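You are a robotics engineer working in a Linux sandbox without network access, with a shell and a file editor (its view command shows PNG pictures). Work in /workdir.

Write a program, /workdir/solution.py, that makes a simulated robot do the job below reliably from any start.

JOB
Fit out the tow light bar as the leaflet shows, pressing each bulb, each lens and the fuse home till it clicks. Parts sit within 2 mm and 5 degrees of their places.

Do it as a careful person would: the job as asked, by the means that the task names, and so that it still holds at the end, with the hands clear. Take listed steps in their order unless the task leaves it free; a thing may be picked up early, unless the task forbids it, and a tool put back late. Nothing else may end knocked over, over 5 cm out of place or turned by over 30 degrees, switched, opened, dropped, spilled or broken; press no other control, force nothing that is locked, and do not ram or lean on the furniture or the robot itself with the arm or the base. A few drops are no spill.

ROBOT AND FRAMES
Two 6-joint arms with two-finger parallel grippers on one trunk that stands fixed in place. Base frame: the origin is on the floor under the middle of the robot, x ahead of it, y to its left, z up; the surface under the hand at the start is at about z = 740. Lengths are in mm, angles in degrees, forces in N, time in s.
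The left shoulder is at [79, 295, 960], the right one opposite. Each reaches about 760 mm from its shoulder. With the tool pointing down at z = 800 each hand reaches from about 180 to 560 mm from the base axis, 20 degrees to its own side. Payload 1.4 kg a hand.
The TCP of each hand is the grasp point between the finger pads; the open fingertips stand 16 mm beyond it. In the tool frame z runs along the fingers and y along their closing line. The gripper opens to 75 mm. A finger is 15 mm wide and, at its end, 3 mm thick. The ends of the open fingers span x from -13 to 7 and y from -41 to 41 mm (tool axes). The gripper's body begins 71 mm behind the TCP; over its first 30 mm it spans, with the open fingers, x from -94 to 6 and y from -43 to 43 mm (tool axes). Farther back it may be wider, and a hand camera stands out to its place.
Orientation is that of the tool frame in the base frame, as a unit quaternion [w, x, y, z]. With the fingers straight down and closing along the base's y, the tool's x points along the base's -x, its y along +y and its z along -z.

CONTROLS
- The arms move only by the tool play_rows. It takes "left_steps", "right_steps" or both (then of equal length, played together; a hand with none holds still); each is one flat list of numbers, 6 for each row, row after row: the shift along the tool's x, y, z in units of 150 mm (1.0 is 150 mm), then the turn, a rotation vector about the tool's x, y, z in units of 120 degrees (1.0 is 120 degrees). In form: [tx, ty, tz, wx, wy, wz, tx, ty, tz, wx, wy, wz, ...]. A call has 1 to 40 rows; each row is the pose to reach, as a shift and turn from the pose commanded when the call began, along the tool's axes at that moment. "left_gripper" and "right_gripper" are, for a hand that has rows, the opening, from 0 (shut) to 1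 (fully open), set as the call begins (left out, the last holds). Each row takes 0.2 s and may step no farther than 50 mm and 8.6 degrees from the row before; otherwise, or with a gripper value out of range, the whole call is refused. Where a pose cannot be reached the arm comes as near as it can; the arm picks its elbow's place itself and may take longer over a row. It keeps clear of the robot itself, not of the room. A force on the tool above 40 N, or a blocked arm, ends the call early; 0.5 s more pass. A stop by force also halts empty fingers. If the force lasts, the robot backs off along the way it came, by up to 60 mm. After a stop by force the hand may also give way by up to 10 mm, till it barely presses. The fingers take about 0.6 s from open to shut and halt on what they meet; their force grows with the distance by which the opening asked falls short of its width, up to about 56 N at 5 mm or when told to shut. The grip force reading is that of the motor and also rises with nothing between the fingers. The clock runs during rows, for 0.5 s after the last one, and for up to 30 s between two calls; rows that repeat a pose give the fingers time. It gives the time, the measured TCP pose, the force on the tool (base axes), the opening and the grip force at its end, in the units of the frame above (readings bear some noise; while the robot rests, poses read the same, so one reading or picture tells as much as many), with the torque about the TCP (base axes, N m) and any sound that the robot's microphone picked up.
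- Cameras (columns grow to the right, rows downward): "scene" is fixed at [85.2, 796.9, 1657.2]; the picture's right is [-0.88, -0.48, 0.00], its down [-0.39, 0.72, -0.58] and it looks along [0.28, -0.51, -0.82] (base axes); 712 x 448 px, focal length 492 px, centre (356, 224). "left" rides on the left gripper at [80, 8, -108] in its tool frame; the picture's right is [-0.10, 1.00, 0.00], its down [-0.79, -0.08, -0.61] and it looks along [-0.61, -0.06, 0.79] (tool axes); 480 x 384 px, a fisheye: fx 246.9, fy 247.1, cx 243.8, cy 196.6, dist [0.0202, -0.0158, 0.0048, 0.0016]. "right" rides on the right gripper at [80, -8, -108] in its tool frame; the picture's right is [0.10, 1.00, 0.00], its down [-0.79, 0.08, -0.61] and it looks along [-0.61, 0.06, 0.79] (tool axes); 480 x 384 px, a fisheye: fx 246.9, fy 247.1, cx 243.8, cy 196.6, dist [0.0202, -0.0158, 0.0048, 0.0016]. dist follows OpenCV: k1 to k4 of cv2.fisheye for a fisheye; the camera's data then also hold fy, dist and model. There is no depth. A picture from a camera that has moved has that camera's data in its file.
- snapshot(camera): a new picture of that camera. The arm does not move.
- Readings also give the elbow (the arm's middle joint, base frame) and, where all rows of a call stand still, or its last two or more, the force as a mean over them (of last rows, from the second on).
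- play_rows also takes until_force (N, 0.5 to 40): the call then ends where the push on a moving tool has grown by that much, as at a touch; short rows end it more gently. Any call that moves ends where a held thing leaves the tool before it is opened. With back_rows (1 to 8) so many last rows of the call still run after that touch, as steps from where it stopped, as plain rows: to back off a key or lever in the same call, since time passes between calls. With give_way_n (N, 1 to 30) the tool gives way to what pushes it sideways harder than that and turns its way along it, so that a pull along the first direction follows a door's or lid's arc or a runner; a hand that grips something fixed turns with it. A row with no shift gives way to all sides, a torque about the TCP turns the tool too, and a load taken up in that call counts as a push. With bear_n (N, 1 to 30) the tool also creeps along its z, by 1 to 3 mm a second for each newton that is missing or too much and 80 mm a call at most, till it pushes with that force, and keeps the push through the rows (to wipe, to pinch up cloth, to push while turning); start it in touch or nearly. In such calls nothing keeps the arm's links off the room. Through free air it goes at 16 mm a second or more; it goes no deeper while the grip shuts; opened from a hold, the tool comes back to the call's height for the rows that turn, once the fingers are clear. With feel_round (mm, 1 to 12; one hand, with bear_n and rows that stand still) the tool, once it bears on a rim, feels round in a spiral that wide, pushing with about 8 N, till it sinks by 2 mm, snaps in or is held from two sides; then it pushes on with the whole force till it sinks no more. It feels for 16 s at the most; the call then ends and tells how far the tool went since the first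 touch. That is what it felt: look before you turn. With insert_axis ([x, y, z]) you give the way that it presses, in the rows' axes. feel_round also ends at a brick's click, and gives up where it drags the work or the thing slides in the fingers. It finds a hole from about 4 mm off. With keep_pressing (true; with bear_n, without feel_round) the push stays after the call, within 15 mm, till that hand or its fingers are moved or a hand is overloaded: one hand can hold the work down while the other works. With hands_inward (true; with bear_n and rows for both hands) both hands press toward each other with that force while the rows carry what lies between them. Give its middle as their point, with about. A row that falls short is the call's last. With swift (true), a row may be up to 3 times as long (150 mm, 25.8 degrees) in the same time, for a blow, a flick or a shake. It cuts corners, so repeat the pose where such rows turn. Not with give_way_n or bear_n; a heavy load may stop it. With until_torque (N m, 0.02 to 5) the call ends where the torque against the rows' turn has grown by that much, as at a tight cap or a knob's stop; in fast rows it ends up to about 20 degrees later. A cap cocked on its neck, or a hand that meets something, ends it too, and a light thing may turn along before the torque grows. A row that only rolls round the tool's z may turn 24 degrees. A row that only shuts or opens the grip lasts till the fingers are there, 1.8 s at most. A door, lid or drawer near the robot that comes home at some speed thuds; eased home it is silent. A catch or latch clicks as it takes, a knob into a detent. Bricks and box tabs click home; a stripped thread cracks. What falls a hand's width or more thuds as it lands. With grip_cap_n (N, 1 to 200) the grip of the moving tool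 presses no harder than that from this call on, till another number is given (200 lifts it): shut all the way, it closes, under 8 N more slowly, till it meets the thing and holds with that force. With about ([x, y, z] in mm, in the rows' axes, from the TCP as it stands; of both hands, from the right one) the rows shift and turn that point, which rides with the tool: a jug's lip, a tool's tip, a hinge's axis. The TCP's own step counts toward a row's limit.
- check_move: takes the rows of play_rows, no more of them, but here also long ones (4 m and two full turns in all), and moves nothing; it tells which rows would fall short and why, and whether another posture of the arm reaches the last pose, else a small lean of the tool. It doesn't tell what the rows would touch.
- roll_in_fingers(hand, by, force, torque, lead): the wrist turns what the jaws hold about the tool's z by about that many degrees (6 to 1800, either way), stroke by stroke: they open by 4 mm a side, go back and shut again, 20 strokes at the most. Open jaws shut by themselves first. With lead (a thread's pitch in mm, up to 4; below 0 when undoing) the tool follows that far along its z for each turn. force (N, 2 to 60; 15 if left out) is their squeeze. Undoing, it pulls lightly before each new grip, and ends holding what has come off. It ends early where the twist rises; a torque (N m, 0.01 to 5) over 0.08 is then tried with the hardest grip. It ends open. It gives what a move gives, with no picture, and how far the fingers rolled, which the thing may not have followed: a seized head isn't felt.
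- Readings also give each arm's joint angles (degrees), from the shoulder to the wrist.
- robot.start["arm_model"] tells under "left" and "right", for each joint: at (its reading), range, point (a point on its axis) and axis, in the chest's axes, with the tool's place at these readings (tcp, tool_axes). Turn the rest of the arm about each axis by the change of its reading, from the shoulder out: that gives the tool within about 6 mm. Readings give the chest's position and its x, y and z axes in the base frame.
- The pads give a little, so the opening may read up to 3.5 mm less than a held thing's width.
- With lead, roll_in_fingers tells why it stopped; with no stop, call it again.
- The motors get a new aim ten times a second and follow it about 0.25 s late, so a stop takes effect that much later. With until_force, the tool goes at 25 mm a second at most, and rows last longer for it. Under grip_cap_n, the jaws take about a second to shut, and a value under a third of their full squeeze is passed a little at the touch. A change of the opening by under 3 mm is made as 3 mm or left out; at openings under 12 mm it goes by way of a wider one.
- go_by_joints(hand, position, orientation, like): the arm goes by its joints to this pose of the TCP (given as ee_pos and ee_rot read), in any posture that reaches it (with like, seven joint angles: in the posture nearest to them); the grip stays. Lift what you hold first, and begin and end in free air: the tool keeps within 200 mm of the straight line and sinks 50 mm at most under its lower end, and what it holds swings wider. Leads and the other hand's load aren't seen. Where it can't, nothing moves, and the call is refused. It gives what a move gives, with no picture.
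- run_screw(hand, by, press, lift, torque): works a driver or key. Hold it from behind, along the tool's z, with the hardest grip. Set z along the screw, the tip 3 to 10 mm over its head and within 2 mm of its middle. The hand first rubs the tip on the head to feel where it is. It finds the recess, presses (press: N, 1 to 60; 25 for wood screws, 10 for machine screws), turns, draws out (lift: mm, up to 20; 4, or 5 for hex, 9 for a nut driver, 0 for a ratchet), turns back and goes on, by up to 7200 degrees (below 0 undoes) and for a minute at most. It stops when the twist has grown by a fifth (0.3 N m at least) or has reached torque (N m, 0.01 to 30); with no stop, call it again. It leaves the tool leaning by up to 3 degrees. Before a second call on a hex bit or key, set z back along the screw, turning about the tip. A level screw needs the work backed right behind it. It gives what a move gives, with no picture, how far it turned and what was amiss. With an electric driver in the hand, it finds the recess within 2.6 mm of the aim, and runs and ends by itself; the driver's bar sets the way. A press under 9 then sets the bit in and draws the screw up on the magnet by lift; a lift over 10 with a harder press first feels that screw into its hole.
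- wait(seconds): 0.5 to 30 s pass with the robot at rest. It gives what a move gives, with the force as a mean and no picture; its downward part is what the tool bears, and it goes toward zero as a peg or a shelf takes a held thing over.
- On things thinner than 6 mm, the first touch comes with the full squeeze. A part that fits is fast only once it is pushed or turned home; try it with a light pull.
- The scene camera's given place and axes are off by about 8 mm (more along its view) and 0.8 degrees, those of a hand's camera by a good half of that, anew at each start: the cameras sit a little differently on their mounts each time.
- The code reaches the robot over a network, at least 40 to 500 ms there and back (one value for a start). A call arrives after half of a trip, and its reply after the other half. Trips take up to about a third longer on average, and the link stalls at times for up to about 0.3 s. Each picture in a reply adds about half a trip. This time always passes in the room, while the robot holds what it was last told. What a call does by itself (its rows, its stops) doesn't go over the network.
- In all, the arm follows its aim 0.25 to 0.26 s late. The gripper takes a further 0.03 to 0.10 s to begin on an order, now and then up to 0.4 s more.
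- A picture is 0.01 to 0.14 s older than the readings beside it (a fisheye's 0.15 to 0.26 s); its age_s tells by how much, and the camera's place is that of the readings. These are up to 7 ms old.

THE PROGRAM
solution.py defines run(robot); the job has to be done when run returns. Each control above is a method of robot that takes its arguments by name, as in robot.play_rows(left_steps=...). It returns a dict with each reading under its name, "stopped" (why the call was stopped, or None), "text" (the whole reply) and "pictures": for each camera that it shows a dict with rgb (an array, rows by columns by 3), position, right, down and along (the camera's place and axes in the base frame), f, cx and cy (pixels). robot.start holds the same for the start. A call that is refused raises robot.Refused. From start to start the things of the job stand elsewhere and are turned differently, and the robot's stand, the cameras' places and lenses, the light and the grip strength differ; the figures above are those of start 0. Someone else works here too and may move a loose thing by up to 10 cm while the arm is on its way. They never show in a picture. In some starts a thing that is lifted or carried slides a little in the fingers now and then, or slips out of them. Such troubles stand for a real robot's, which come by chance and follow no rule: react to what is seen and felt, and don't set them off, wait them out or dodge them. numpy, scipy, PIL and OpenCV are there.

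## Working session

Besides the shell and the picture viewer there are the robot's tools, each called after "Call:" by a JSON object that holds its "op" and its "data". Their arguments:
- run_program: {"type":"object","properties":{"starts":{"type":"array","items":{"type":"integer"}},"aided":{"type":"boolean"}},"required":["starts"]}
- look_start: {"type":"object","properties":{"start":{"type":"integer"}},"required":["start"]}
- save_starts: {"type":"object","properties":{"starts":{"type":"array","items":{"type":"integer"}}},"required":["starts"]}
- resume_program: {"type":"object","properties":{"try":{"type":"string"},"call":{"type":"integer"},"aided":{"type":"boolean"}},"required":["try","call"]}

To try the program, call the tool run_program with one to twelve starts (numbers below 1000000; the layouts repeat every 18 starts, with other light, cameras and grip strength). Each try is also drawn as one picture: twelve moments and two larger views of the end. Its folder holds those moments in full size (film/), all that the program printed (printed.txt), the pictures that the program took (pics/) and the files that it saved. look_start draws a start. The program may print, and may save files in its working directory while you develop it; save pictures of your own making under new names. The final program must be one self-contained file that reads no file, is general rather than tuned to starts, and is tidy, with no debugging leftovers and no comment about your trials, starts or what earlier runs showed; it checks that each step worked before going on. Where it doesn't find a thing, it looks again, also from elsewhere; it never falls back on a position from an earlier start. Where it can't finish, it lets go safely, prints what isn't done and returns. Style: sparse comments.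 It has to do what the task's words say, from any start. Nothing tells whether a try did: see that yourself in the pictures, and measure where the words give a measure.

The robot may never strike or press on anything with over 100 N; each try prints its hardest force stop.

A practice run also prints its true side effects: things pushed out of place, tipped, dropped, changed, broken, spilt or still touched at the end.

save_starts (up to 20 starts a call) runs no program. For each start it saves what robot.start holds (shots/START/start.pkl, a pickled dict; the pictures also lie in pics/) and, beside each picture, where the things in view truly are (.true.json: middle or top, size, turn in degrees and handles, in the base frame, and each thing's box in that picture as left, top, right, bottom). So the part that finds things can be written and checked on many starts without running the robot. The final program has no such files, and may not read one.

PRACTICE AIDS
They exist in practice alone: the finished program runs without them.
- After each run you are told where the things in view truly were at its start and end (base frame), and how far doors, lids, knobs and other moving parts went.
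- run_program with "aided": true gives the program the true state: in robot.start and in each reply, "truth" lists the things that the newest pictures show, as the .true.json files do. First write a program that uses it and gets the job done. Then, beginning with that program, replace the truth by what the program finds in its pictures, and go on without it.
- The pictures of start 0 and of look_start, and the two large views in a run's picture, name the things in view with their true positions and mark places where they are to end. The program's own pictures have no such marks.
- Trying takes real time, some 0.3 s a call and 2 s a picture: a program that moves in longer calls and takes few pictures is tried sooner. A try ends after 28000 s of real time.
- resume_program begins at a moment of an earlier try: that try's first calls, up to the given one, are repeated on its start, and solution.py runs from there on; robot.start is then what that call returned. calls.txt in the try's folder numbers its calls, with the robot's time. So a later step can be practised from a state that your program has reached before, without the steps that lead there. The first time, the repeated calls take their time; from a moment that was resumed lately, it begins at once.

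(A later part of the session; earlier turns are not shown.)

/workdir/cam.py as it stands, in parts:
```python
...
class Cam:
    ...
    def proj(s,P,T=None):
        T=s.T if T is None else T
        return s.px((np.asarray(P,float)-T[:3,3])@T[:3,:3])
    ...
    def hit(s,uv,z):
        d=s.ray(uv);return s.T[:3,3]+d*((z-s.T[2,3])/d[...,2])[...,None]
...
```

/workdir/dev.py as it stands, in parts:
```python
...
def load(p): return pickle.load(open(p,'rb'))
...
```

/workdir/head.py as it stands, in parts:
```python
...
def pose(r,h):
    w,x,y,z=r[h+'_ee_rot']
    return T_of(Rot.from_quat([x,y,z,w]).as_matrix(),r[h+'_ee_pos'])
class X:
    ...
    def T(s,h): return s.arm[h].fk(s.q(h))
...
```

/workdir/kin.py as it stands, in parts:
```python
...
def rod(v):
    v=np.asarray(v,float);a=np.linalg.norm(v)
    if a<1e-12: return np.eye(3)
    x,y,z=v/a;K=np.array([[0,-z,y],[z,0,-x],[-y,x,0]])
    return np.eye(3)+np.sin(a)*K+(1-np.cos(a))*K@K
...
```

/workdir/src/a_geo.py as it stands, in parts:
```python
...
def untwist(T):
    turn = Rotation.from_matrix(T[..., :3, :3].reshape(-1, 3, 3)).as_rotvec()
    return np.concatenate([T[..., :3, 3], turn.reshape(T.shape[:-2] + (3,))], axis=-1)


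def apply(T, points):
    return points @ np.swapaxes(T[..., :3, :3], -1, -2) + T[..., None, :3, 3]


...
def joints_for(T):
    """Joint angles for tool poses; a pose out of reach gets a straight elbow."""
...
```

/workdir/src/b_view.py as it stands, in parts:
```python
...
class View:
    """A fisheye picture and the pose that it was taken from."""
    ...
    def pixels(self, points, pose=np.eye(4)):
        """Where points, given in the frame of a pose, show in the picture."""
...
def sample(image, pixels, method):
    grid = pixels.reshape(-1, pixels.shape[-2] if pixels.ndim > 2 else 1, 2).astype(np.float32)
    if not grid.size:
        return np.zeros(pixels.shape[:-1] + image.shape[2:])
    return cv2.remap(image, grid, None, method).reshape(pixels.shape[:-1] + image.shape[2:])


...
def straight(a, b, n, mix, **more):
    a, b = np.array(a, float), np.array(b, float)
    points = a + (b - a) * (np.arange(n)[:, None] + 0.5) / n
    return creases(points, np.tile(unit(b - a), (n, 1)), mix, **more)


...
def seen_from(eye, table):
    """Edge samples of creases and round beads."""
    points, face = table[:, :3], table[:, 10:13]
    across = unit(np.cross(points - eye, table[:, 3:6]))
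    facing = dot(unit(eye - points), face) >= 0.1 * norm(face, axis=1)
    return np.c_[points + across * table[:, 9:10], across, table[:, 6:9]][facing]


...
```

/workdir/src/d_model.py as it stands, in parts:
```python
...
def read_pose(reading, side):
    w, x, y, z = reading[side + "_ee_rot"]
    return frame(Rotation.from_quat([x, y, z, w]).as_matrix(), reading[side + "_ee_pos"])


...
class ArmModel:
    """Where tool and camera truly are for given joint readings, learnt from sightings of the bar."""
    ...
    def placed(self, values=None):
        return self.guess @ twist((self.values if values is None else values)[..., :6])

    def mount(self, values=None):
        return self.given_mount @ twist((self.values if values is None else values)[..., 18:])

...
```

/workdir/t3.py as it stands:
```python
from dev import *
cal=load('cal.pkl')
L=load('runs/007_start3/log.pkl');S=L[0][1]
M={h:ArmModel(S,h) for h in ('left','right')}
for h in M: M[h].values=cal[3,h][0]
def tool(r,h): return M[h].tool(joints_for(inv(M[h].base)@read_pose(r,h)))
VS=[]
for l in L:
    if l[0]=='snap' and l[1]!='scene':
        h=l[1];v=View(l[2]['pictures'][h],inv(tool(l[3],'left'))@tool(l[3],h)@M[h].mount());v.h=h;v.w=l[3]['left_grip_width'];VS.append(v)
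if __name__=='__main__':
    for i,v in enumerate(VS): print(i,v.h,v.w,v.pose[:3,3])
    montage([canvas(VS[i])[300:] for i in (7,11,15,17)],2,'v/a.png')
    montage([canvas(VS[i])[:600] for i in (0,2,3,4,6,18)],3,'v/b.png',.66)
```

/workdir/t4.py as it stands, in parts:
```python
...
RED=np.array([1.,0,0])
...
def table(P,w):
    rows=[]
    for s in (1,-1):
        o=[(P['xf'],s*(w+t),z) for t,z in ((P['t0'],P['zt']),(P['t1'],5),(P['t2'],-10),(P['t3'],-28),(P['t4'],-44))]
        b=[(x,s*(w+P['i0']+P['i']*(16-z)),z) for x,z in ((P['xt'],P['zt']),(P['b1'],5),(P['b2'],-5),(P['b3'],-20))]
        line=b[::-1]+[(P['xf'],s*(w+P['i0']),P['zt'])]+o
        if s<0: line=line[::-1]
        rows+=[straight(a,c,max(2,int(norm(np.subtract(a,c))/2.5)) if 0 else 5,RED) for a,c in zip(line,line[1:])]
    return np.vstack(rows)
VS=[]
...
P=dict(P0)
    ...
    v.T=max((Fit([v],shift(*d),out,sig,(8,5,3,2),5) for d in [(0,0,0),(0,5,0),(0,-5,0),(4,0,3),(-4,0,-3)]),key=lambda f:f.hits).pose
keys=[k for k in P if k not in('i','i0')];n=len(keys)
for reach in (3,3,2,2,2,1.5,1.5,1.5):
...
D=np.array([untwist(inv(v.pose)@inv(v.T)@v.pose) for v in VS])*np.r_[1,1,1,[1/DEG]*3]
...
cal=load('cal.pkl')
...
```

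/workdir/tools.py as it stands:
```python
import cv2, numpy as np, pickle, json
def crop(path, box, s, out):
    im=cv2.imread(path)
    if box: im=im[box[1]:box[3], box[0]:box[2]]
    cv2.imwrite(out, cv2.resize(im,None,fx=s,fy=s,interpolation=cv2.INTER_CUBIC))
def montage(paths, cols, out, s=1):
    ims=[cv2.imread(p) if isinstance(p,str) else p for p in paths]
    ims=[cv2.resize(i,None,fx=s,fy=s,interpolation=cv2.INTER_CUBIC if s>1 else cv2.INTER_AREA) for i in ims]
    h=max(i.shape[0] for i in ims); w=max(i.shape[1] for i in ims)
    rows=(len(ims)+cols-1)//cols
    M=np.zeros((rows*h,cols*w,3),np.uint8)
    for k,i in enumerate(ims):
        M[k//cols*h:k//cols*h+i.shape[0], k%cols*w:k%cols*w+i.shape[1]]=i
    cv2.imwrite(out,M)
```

View /workdir/v/a.png

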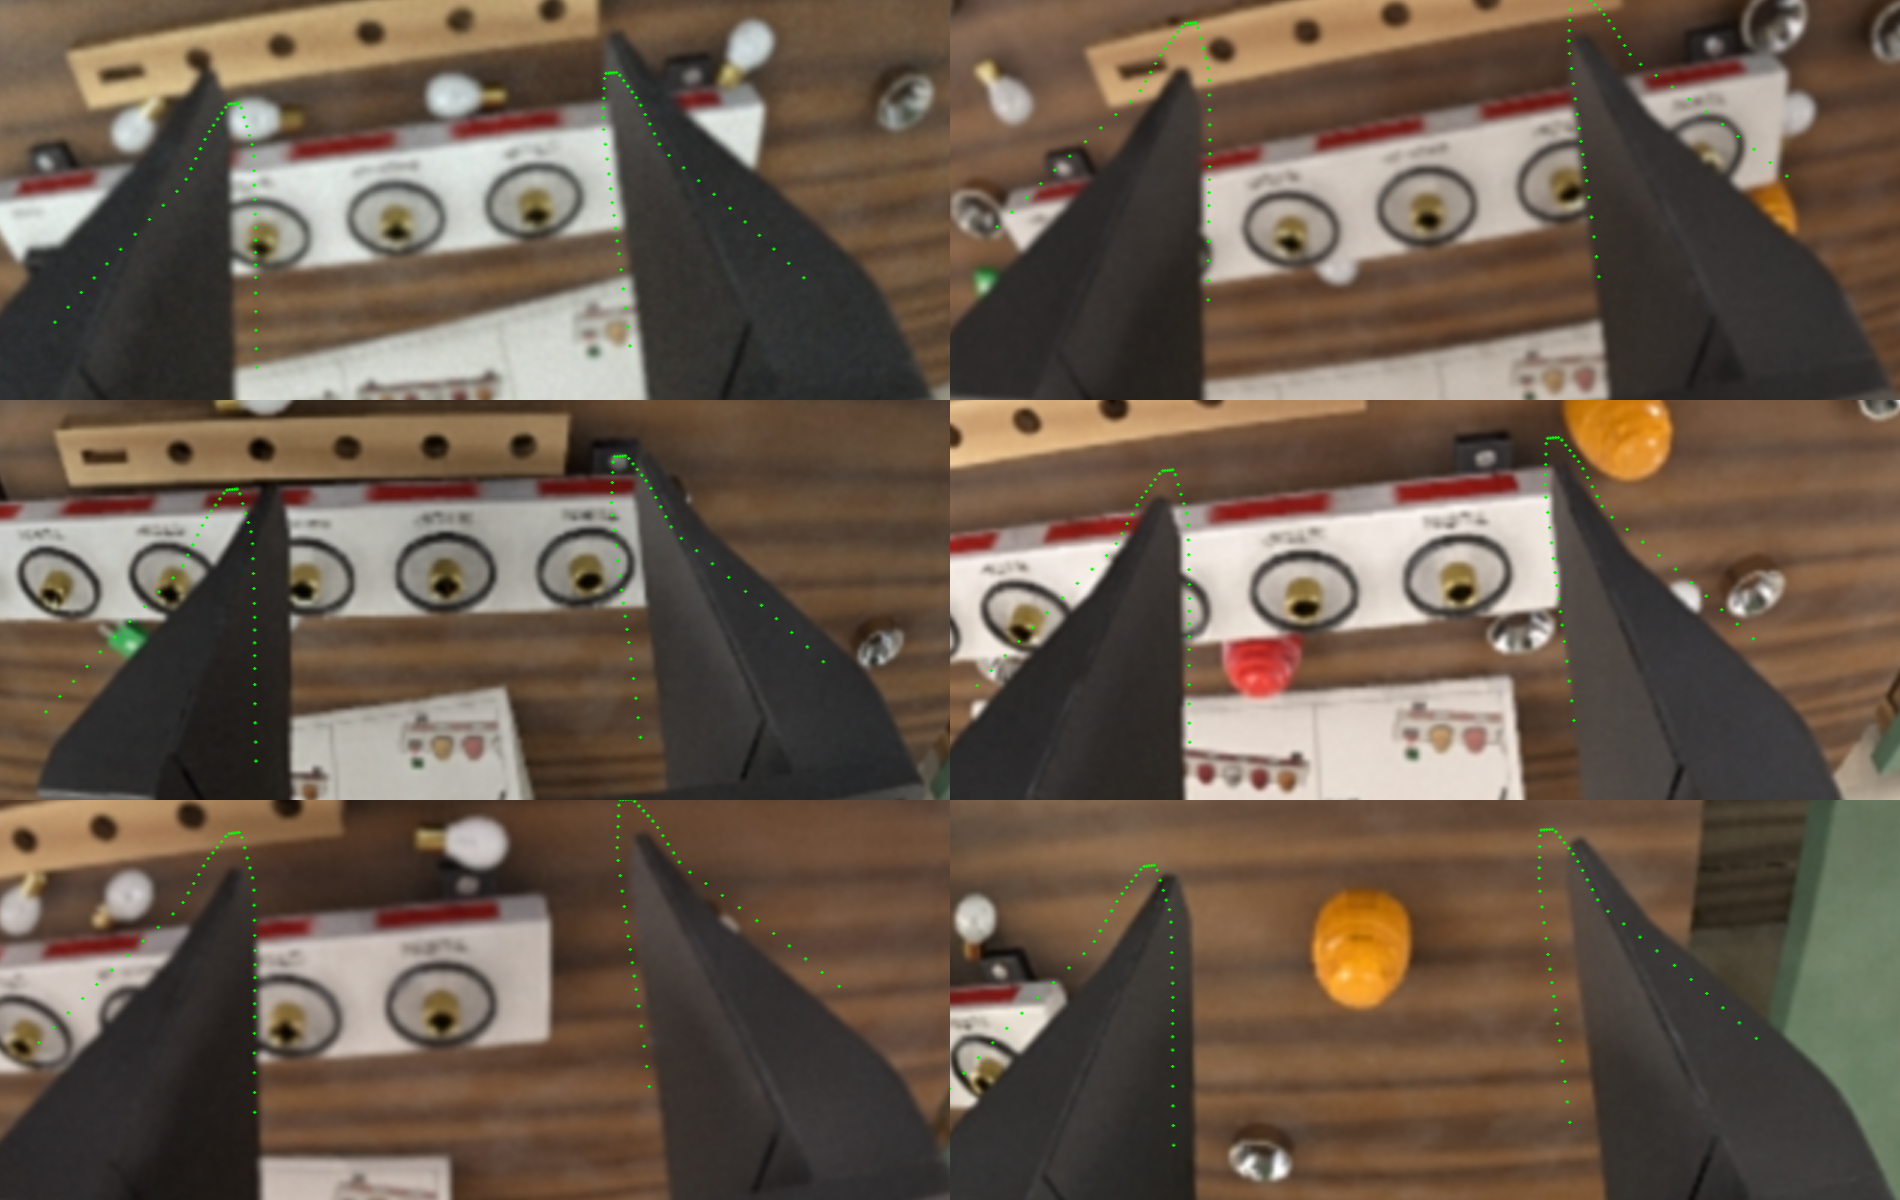

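```bash
cd /workdir; sed -i 's/if s<0: line=line\[::-1\]/if s>0: line=line[::-1]/' t4.py; sed -i 's/montage(ims,2,.v\/a.png.)/montage(ims[:4],2,"v\/a.png",.8)/' t4.py; python t4.py
```

```text
{'xf': 5.92, 'zt': 16.05, 't0': 2.78, 't1': 4.71, 't2': 7.31, 't3': 14.69, 't4': 21.48, 'xt': -5.04, 'b1': -18.06, 'b2': -27.55, 'b3': -40.94, 'i': 0.06, 'i0': 0.0} 0.09371188156999889 61.275
[-0.62 -1.51  1.84 -0.03  0.14  0.14] [2.77 2.94 4.81 0.22 0.22 0.31]
(3, 'left') [ 4.09 -5.95  4.   -0.02  0.31 -0.02] [ 4.58 -2.95  0.57 -0.08  0.17 -0.23]
(3, 'right') [ 2.02  0.78  0.54 -0.18  0.15  0.27] [ 2.33  2.49 -2.97 -0.32  0.17  0.04]
(6, 'left') [-0.64  0.28  6.29  0.18  0.48  0.06] [ 0.02  1.91  3.   -0.08  0.37  0.26]
(6, 'right') [ 0.09 -7.8   2.14  0.21 -0.1  -0.42] [ 1.21 -5.33 -1.64  0.16 -0.13 -0.12]
```

View /workdir/v/a.png

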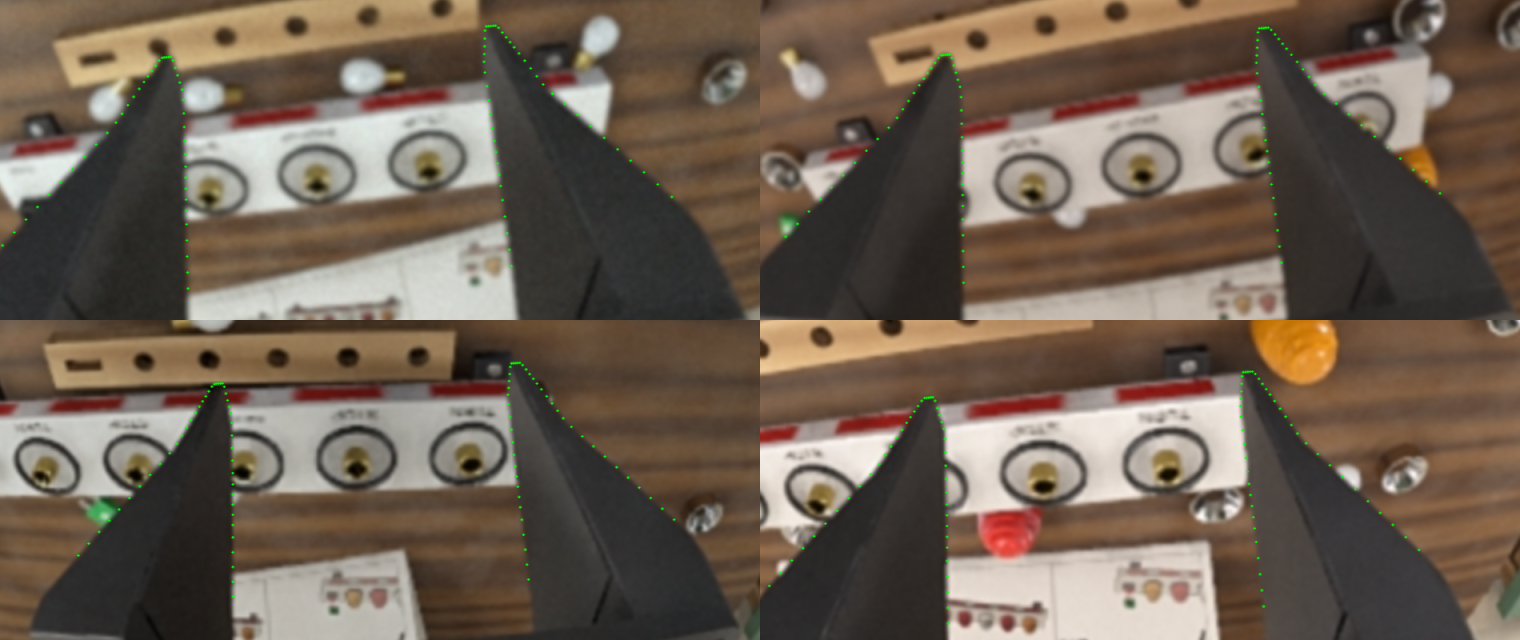

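```bash
cd /workdir; python -c "
from t3 import *
for l in L[-45:]:
    if l[0]=='move' and l[2][2,3]<775:
        r=l[4];T=tool(r,'left');tip=apply(T,np.array([[6,0,12.],[-5,0,12]]));print(round(l[2][2,3]),r['left_ee_pos'],T[:3,3],tip[:,2],r.get('left_mean force'))
"

```

```text
770 [401.7, 539.0, 773.0] [-110.32  553.12   29.73] [16.84 18.9 ] [0.05, 0.25, -0.01]
762 [401.2, 539.7, 763.7] [-110.82  553.79   20.4 ] [7.52 9.53] [-0.24, 0.01, 0.01]
758 [401.6, 539.9, 760.7] [-110.41  553.97   17.41] [4.52 6.58] [-0.21, 0.15, 0.6]
754 [400.9, 540.3, 757.3] [-111.12  554.37   14.01] [1.12 3.17] [-0.3, -0.44, 1.92]
750 [401.2, 539.8, 757.2] [-110.81  553.87   13.91] [1.02 3.07] [-1.19, -1.09, 3.35]
746 [400.9, 540.3, 756.8] [-111.12  554.37   13.5 ] [0.62 2.67] [-0.76, -0.99, 6.09]
742 [400.8, 540.4, 756.5] [-111.22  554.46   13.18] [0.3  2.33] [-2.26, -1.83, 8.03]
738 [400.7, 540.5, 756.4] [-111.32  554.56   13.08] [0.2  2.23] [-1.49, -1.7, 9.08]
734 [400.9, 540.3, 756.2] [-111.12  554.36   12.88] [0.01 2.02] [-2.38, -1.75, 11.39]
730 [400.8, 540.5, 756.0] [-111.22  554.56   12.68] [-0.19  1.82] [-2.18, -2.47, 12.67]
740 [400.9, 540.3, 756.6] [-111.12  554.36   13.28] [0.41 2.42] [-1.36, -1.27, 5.01]
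750 [401.1, 540.0, 757.0] [-110.92  554.07   13.68] [0.81 2.82] [0.36, -0.71, 3.51]
760 [399.8, 539.9, 758.3] [-112.24  553.99   14.97] [2.11 4.09] [0.64, 0.41, -0.27]
770 [470.9, 541.6, 772.8] [-40.52 554.62  30.4 ] [17.16 23.55] [-0.33, -0.21, 0.34]
762 [470.7, 541.5, 764.1] [-40.71 554.5   21.68] [ 8.43 14.81] [0.31, 0.31, 0.34]
758 [471.4, 541.5, 760.6] [-40.   554.47  18.19] [ 4.96 11.37] [-0.07, -0.11, 0.38]
754 [471.1, 541.0, 756.5] [-40.3  553.97  14.09] [0.85 7.23] [-1.11, -0.35, 1.45]
750 [471.0, 541.1, 756.2] [-40.4  554.07  13.79] [0.55 6.92] [-1.66, -0.92, 3.77]
746 [470.9, 541.5, 756.2] [-40.51 554.46  13.81] [0.57 6.96] [-2.82, -1.44, 6.38]
742 [471.0, 541.5, 755.9] [-40.41 554.46  13.51] [0.27 6.65] [-4.95, -2.8, 9.14]
738 [471.0, 541.6, 755.4] [-40.41 554.56  13.  ] [-0.23  6.17] [-6.18, -3.91, 11.66]
734 [471.0, 541.6, 755.2] [-40.41 554.56  12.8 ] [-0.43  5.97] [-7.25, -4.09, 13.72]
730 [470.8, 541.9, 755.0] [-40.61 554.86  12.62] [-0.61  5.79] [-8.52, -5.14, 15.61]
740 [470.7, 542.0, 755.6] [-40.71 554.96  13.22] [-0.01  6.39] [-4.65, -3.64, 10.74]
750 [470.8, 541.7, 756.2] [-40.61 554.66  13.83] [0.59 7.  ] [-2.16, -1.29, 4.64]
760 [470.8, 541.6, 756.7] [-40.61 554.57  14.31] [1.07 7.47] [0.79, 0.02, -0.49]
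```

```bash
cd /workdir; python - <<'EOF'
s=open('t4.py').read()
a=s.index("P0=dict");b=s.index("VS=[]")
s=s[:a]+'''P0=dict(xf=6.,zt=12.5,t0=2.8,t1=4.7,t2=7.3,t3=14.7,t4=21.5,j0=0.,j1=.6,j2=1.5,j3=2.6,i=0,i0=0.)
def table(P,w):
    rows=[]
    for s in (1,-1):
        o=[(P['xf'],s*(w+t),z) for t,z in ((P['t0'],P['zt']),(P['t1'],1.5),(P['t2'],-13.5),(P['t3'],-31.5),(P['t4'],-47.5))]
        b=[(x,s*(w+j),z) for x,j,z in ((-5,P['j0'],P['zt']),(-14,P['j1'],1.5),(-29,P['j2'],-13.5),(-48,P['j3'],-31.5))]
        line=b[::-1]+[(P['xf'],s*(w+P['j0']),P['zt'])]+o
        if s>0: line=line[::-1]
        rows+=[straight(a,c,5,RED) for a,c in zip(line,line[1:])]
    return np.vstack(rows)
'''+s[b:]
s=s.replace("not in('i','i0')","not in('i','i0','zt','xf','j0')")
s=s.replace("ims=[]","""print([Fit([v],v.T,lambda v,T:seen_from(v.eye(T),table(P,v.w)),sig,(2,1.5),5).hits for v in VS])
for st in (3,6):
  L=load(f'runs/006_start{st}/log.pkl');S=L[0][1]
  for h in ('left','right'):
    m=ArmModel(S,h);ws=[View(l[2]['pictures'][h],m.given_mount) for l in L if l[0]=='snap' and l[1]==h]
    T=[v.T for v in VS if v.n==(st,h)][0];out=lambda v,T:seen_from(v.eye(T),table(P,37.5))
    F=Fit(ws,T,out,sig,(3,2,1.5,1.5),5);D=np.array([untwist(inv(F.pose)@Fit([w],T,out,sig,(3,2,1.5,1.5),5).pose) for w in ws])
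    print(st,h,'single-view scatter',D.std(0)[:3],untwist(inv(F.pose)@T)[:3],'vs kin',untwist(F.pose@m.given_mount@inv(m.given_mount)@m.mount(cal[st,h][0])@inv(m.given_mount))[:3])
ims=[]""")
open('t4.py','w').write(s)
EOF
python t4.py
```

```text
{'xf': 6.0, 'zt': 12.5, 't0': 2.71, 't1': 4.62, 't2': 7.21, 't3': 14.58, 't4': 21.39, 'j0': 0.0, 'j1': -0.21, 'j2': 0.82, 'j3': 2.64, 'i': 0.0, 'i0': 0.0} 0.0953120247660258 62.65
[-0.57  0.62 -0.8  -0.02  0.13  0.14] [2.82 2.96 4.8  0.22 0.18 0.31]
(3, 'left') [ 4.39 -3.81  1.36 -0.01  0.16 -0.  ] [ 4.58 -2.95  0.57 -0.08  0.17 -0.23]
(3, 'right') [ 2.03  2.95 -2.36 -0.18  0.15  0.24] [ 2.33  2.49 -2.97 -0.32  0.17  0.04]
(6, 'left') [-0.58  2.37  3.8   0.19  0.41  0.03] [ 0.02  1.91  3.   -0.08  0.37  0.26]
(6, 'right') [-0.26 -5.69 -0.4   0.21  0.04 -0.46] [ 1.21 -5.33 -1.64  0.16 -0.13 -0.12]
[48, 61, 55, 69, 66, 66, 67, 63, 56, 71, 70, 68, 63, 63, 42, 73, 69, 62, 71, 50, 55, 53, 56, 60, 47, 57, 69, 53, 58, 70, 46, 62, 69, 65, 61, 70, 79, 54, 56, 67]
3 left single-view scatter [0.04 0.02 0.11] [ 0.1  -0.04 -0.01] vs kin [-0.45  0.22 -1.24]
3 right single-view scatter [0.05 0.06 0.17] [ 0.13  0.06 -0.2 ] vs kin [ 0.37  0.25 -0.19]
6 left single-view scatter [0.05 0.04 0.14] [ 0.24 -0.12 -0.5 ] vs kin [ 0.04  0.63 -0.22]
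6 right single-view scatter [0.06 0.05 0.16] [ 0.13 -0.04 -0.1 ] vs kin [ 0.37  1.1  -1.16]
```

```bash
cd /workdir
python -c "
from dev import *
for st in (3,6):
  L=load(f'runs/006_start{st}/log.pkl');S=L[0][1]
  for h in ('left','right'):
    m=ArmModel(S,h);Q=lambda T:joints_for(inv(m.base)@T)/DEG
    mv=[(Q(l[2]),Q(read_pose(l[4],h))) for l in L if l[0]=='move' and l[1]==h]
    c=np.array([a for a,b in mv]);r=np.array([b for a,b in mv]);d=np.diff(c,axis=0);e=(r-c)[1:]
    big=np.abs(d).max(1)>3
    out=[]
    for j in range(6):
        k=big&(np.abs(d[:,j])>3);A=np.c_[np.ones(k.sum()),-np.sign(d[k,j])];x=np.linalg.lstsq(A,e[k,j],rcond=None)[0];out.append((*x,np.std(e[k,j]-A@x)))
    print(st,h,*np.array(out).T)
    if st==3 and h=='left':
        for a,b in zip((c-c[~np.r_[True,big]][0])[1:][~big],e[~big]): print(a,b)
"

```

```text
3 left [-0.02  0.16 -0.16  0.07  0.08 -0.06] [-0.11  0.16  0.21  0.06  0.12  0.19] [0.21 0.36 0.44 0.39 0.11 0.24]
[0. 0. 0. 0. 0. 0.] [ 0.02  0.24 -0.3   0.17 -0.11  0.31]
[ 0.05 -0.19  0.3  -0.12 -0.02  0.05] [ 0.    0.55 -0.83  0.55 -0.19  0.3 ]
[ 0.1  -0.38  0.61 -0.23 -0.04  0.1 ] [-0.03  0.34 -0.4   0.33 -0.18  0.27]
[ 0.16 -0.57  0.91 -0.35 -0.07  0.14] [ 0.01  0.46 -0.78  0.55 -0.03  0.09]
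[ 0.1  -0.38  0.61 -0.23 -0.04  0.1 ] [ 0.07  0.27 -0.47  0.44 -0.06  0.14]
[ 0.05 -0.19  0.3  -0.12 -0.02  0.05] [ 0.04  0.17 -0.32  0.43 -0.19  0.23]
[0. 0. 0. 0. 0. 0.] [ 0.17 -0.05  0.03  0.25 -0.12  0.34]
[-0.05  0.19 -0.3   0.11  0.02 -0.05] [ 0.14 -0.19 -0.16  0.25 -0.18  0.31]
[ 0.07  0.27 -0.43  0.16 -0.03  0.06] [ 0.05 -0.23 -0.04  0.01 -0.02  0.11]
[ 0.19  0.35 -0.56  0.21 -0.08  0.18] [-0.03 -0.29  0.15 -0.1   0.01  0.04]
[ 0.32  0.43 -0.69  0.26 -0.13  0.29] [-0.03 -0.06 -0.32  0.13  0.01  0.04]
[ 0.44  0.5  -0.81  0.31 -0.19  0.4 ] [ 0.   -0.12 -0.26  0.13  0.02 -0.04]
[ 0.32  0.43 -0.69  0.26 -0.13  0.29] [ 0.06 -0.03 -0.4   0.18 -0.    0.01]
[ 0.19  0.35 -0.56  0.21 -0.08  0.18] [ 0.12  0.01 -0.39  0.13 -0.03  0.06]
[ 0.07  0.27 -0.43  0.16 -0.03  0.06] [ 0.16  0.07 -0.49  0.17 -0.07  0.21]
[-0.05  0.19 -0.3   0.11  0.02 -0.05] [ 0.21  0.15 -0.62  0.22 -0.09  0.25]
[-0.05  0.27 -0.19 -0.08  0.02 -0.05] [ 0.17  0.08 -0.12  0.27 -0.1   0.23]
[-0.05  0.35 -0.08 -0.28  0.02 -0.05] [ 0.28  0.06 -0.24  0.41 -0.12  0.22]
[-0.05  0.44  0.03 -0.47  0.02 -0.05] [ 0.28 -0.   -0.3   0.43 -0.14  0.22]
[-0.05  0.35 -0.08 -0.28  0.02 -0.05] [ 0.29  0.06 -0.25  0.32 -0.15  0.23]
[-0.05  0.27 -0.19 -0.08  0.02 -0.05] [ 0.23  0.11 -0.12  0.13 -0.15  0.29]
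[-0.05  0.19 -0.3   0.11  0.02 -0.05] [ 0.23  0.16  0.02 -0.06 -0.15  0.28]
3 right [ 0.    0.24 -0.15 -0.   -0.02  0.01] [0.06 0.07 0.11 0.16 0.18 0.12] [0.18 0.36 0.52 0.31 0.19 0.2 ]
6 left [ 0.06  0.23 -0.32  0.12 -0.03  0.  ] [0.11 0.26 0.3  0.13 0.21 0.14] [0.14 0.26 0.39 0.22 0.17 0.18]
6 right [ 0.01  0.13 -0.1   0.15 -0.01 -0.  ] [0.1  0.13 0.07 0.1  0.2  0.24] [0.11 0.22 0.31 0.28 0.18 0.16]
```

```bash
cd /workdir; python -c "
from tools import *
montage(['shots/0/pics/000_scene.png','shots/3/pics/000_scene.png','shots/5/pics/000_scene.png','shots/13/pics/000_scene.png'],2,'v/a.png',1.25)"
```

```text
(no output)
```

View /workdir/v/a.png

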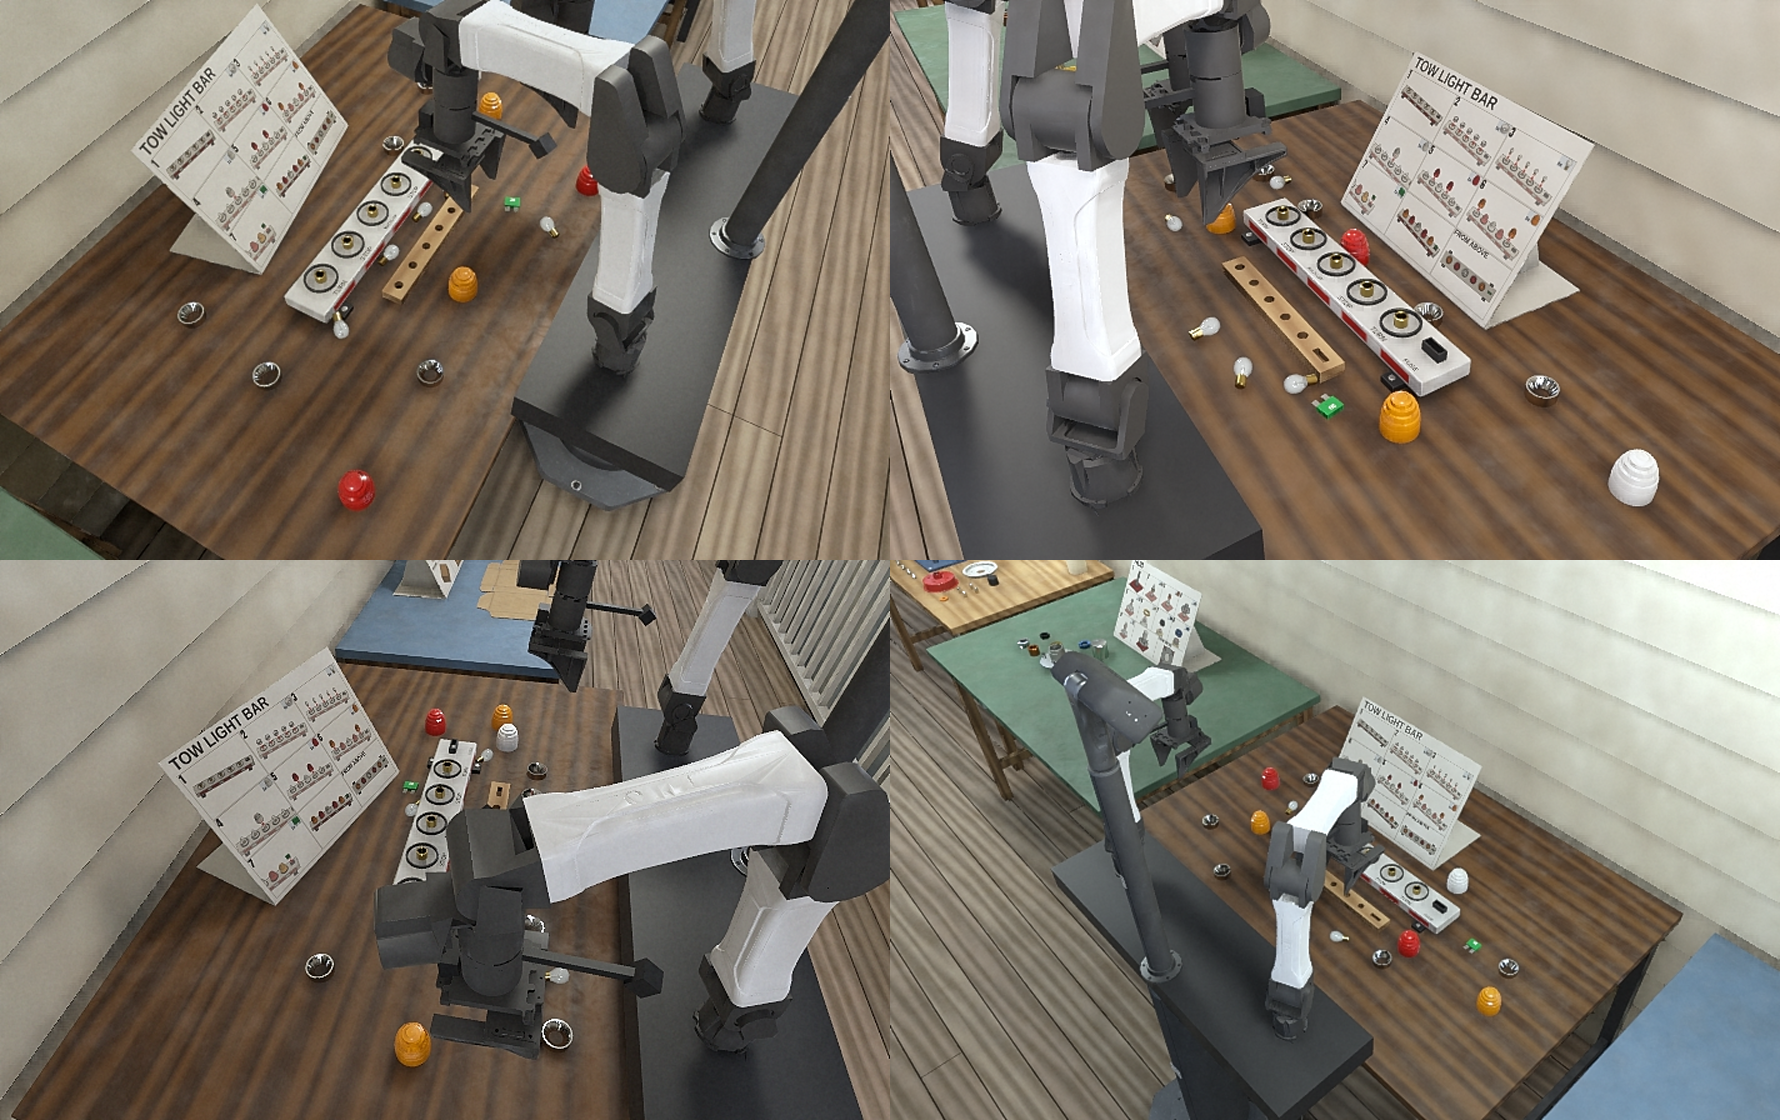

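```bash
cd /workdir; cat > t5.py <<'EOF'
from cam import *
import pickle
from scipy.optimize import least_squares
np.set_printoptions(precision=1,suppress=True)
C={i:Cam(pickle.load(open(f'shots/{i}/start.pkl','rb'))['pictures']['scene']) for i in (0,3,5,13)}
O={0:(0,0),3:(890,0),5:(0,560),13:(890,560)}
U=lambda i,p:(np.array(p,float)-O[i])/1.25
for z in (880,895): print(z,C[0].hit(U(0,[(514,400),(686,476),(797,92),(678,65)]),z),C[13].hit(U(13,[(1056,866),(1372,1040),(1318,1092)]),z),C[3].hit(U(3,[(1263,517)]),z))
print('table',C[0].hit(U(0,[(0,415),(360,3),(215,558),(435,555)]),740),C[13].hit(U(13,[(1681,912),(1338,706),(1395,1118)]),740),C[5].hit(U(5,[(625,692),(330,664)]),740))
for i,P in ((0,[(132,152),(260,2),(261,273),(349,123)]),(3,[(1414,53),(1594,144),(1341,203),(1487,328)]),(5,[(160,763),(330,648),(277,904),(399,772)])):
    u=U(i,P)
    def f(x):
        R=rod([0,0,x[2]]);w,dx,h=x[3:]
        X=np.array([[dx,w,h],[dx,-w,h],[0,w,0],[0,-w,0]])@R.T+[x[0],x[1],740];return (C[i].proj(X)-u).ravel()
    r=least_squares(f,[650,100,0,150,80,250]);print(i,r.x[:2],np.degrees(r.x[2]),r.x[3:],r.fun)
EOF
python t5.py
```

```text
880 [[ 171.4  445.4  880. ]
 [ -62.9  434.4  880. ]
 [ -39.9 -418.2  880. ]
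 [ 191.2 -390.1  880. ]] [[ -81.1  351.6  880. ]
 [ 144.2 -467.5  880. ]
 [  -1.7 -477.3  880. ]] [[ 161.4 -414.9  880. ]]
895 [[ 169.8  452.2  895. ]
 [ -60.1  441.4  895. ]
 [ -37.5 -394.8  895. ]
 [ 189.2 -367.2  895. ]] [[ -85.   336.2  895. ]
 [ 137.6 -473.5  895. ]
 [  -6.6 -483.1  895. ]] [[ 156.9 -425.4  895. ]]
table [[ 888.4  797.1  740. ]
 [1036.  -458.5  740. ]
 [ 449.6  795.2  740. ]
 [ 184.6  645.   740. ]] [[1004.1 -667.7  740. ]
 [ 967.7  526.1  740. ]
 [ 118.9 -564.4  740. ]] [[ 114.9 -752.9  740. ]
 [ 975.6 -741.9  740. ]]
0 [747.2 167.2] 12.050417179726468 [216.2 148.6 259.2] [ 0.  -0.2 -0.   0.1 -0.   0.2 -0.  -0.2]
3 [654.3  25.1] -1.7035472174456403 [215.9 149.5 264.5] [ 0.  -0.4 -0.   0.3 -0.1  0.3  0.  -0.3]
5 [698.2 -76.3] -16.195582383869844 [216.7 150.  266.4] [ 0.7 -0.1 -0.7 -0.1 -0.7  0.3  0.7 -0.1]
```

```bash
cd /workdir; cat > t6.py <<'EOF'
from t3 import *
W=[]
for l in L:
    if l[0]=='snap' and l[1]!='scene':
        h=l[1];B=M[h].base@inv(M[h].placed());W.append(View(l[2]['pictures'][h],B@tool(l[3],h)@M[h].mount()))
L6=load('runs/006_start3/log.pkl')
for l in L6:
    if l[0]=='snap' and l[1]!='scene':
        h=l[1];B=M[h].base@inv(M[h].placed());W.append(View(l[2]['pictures'][h],B@tool(l[3],h)@M[h].mount()))
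X,Z=np.meshgrid(np.arange(60,220,1.),np.arange(920,700,-1.))
acc=0
for v in W[:1]+W[6:8]+W[19:22]+W[27:]:
    g=v.rgb.mean(2);m=np.hypot(cv2.Sobel(g,-1,1,0),cv2.Sobel(g,-1,0,1)).clip(0,60)*v.free;m-=cv2.blur(m,(15,15))
    P=np.stack(np.broadcast_arrays(X[None],np.arange(-380,381,40.)[:,None,None],Z[None]),-1)
    acc=acc+sum(sample(m,v.pixels(p),cv2.INTER_LINEAR) for p in P)
k=np.argwhere(acc==cv2.dilate(acc.astype(np.float32),np.ones((15,15))));k=k[np.argsort(-acc[tuple(k.T)])[:6]]
print([(X[tuple(a)],Z[tuple(a)],int(acc[tuple(a)])) for a in k])
EOF
python t6.py
```

```text
[(np.float64(187.0), np.float64(812.0), 1925), (np.float64(150.0), np.float64(857.0), 1869), (np.float64(176.0), np.float64(795.0), 1594), (np.float64(173.0), np.float64(858.0), 1552), (np.float64(159.0), np.float64(803.0), 1485), (np.float64(179.0), np.float64(754.0), 1483)]
```

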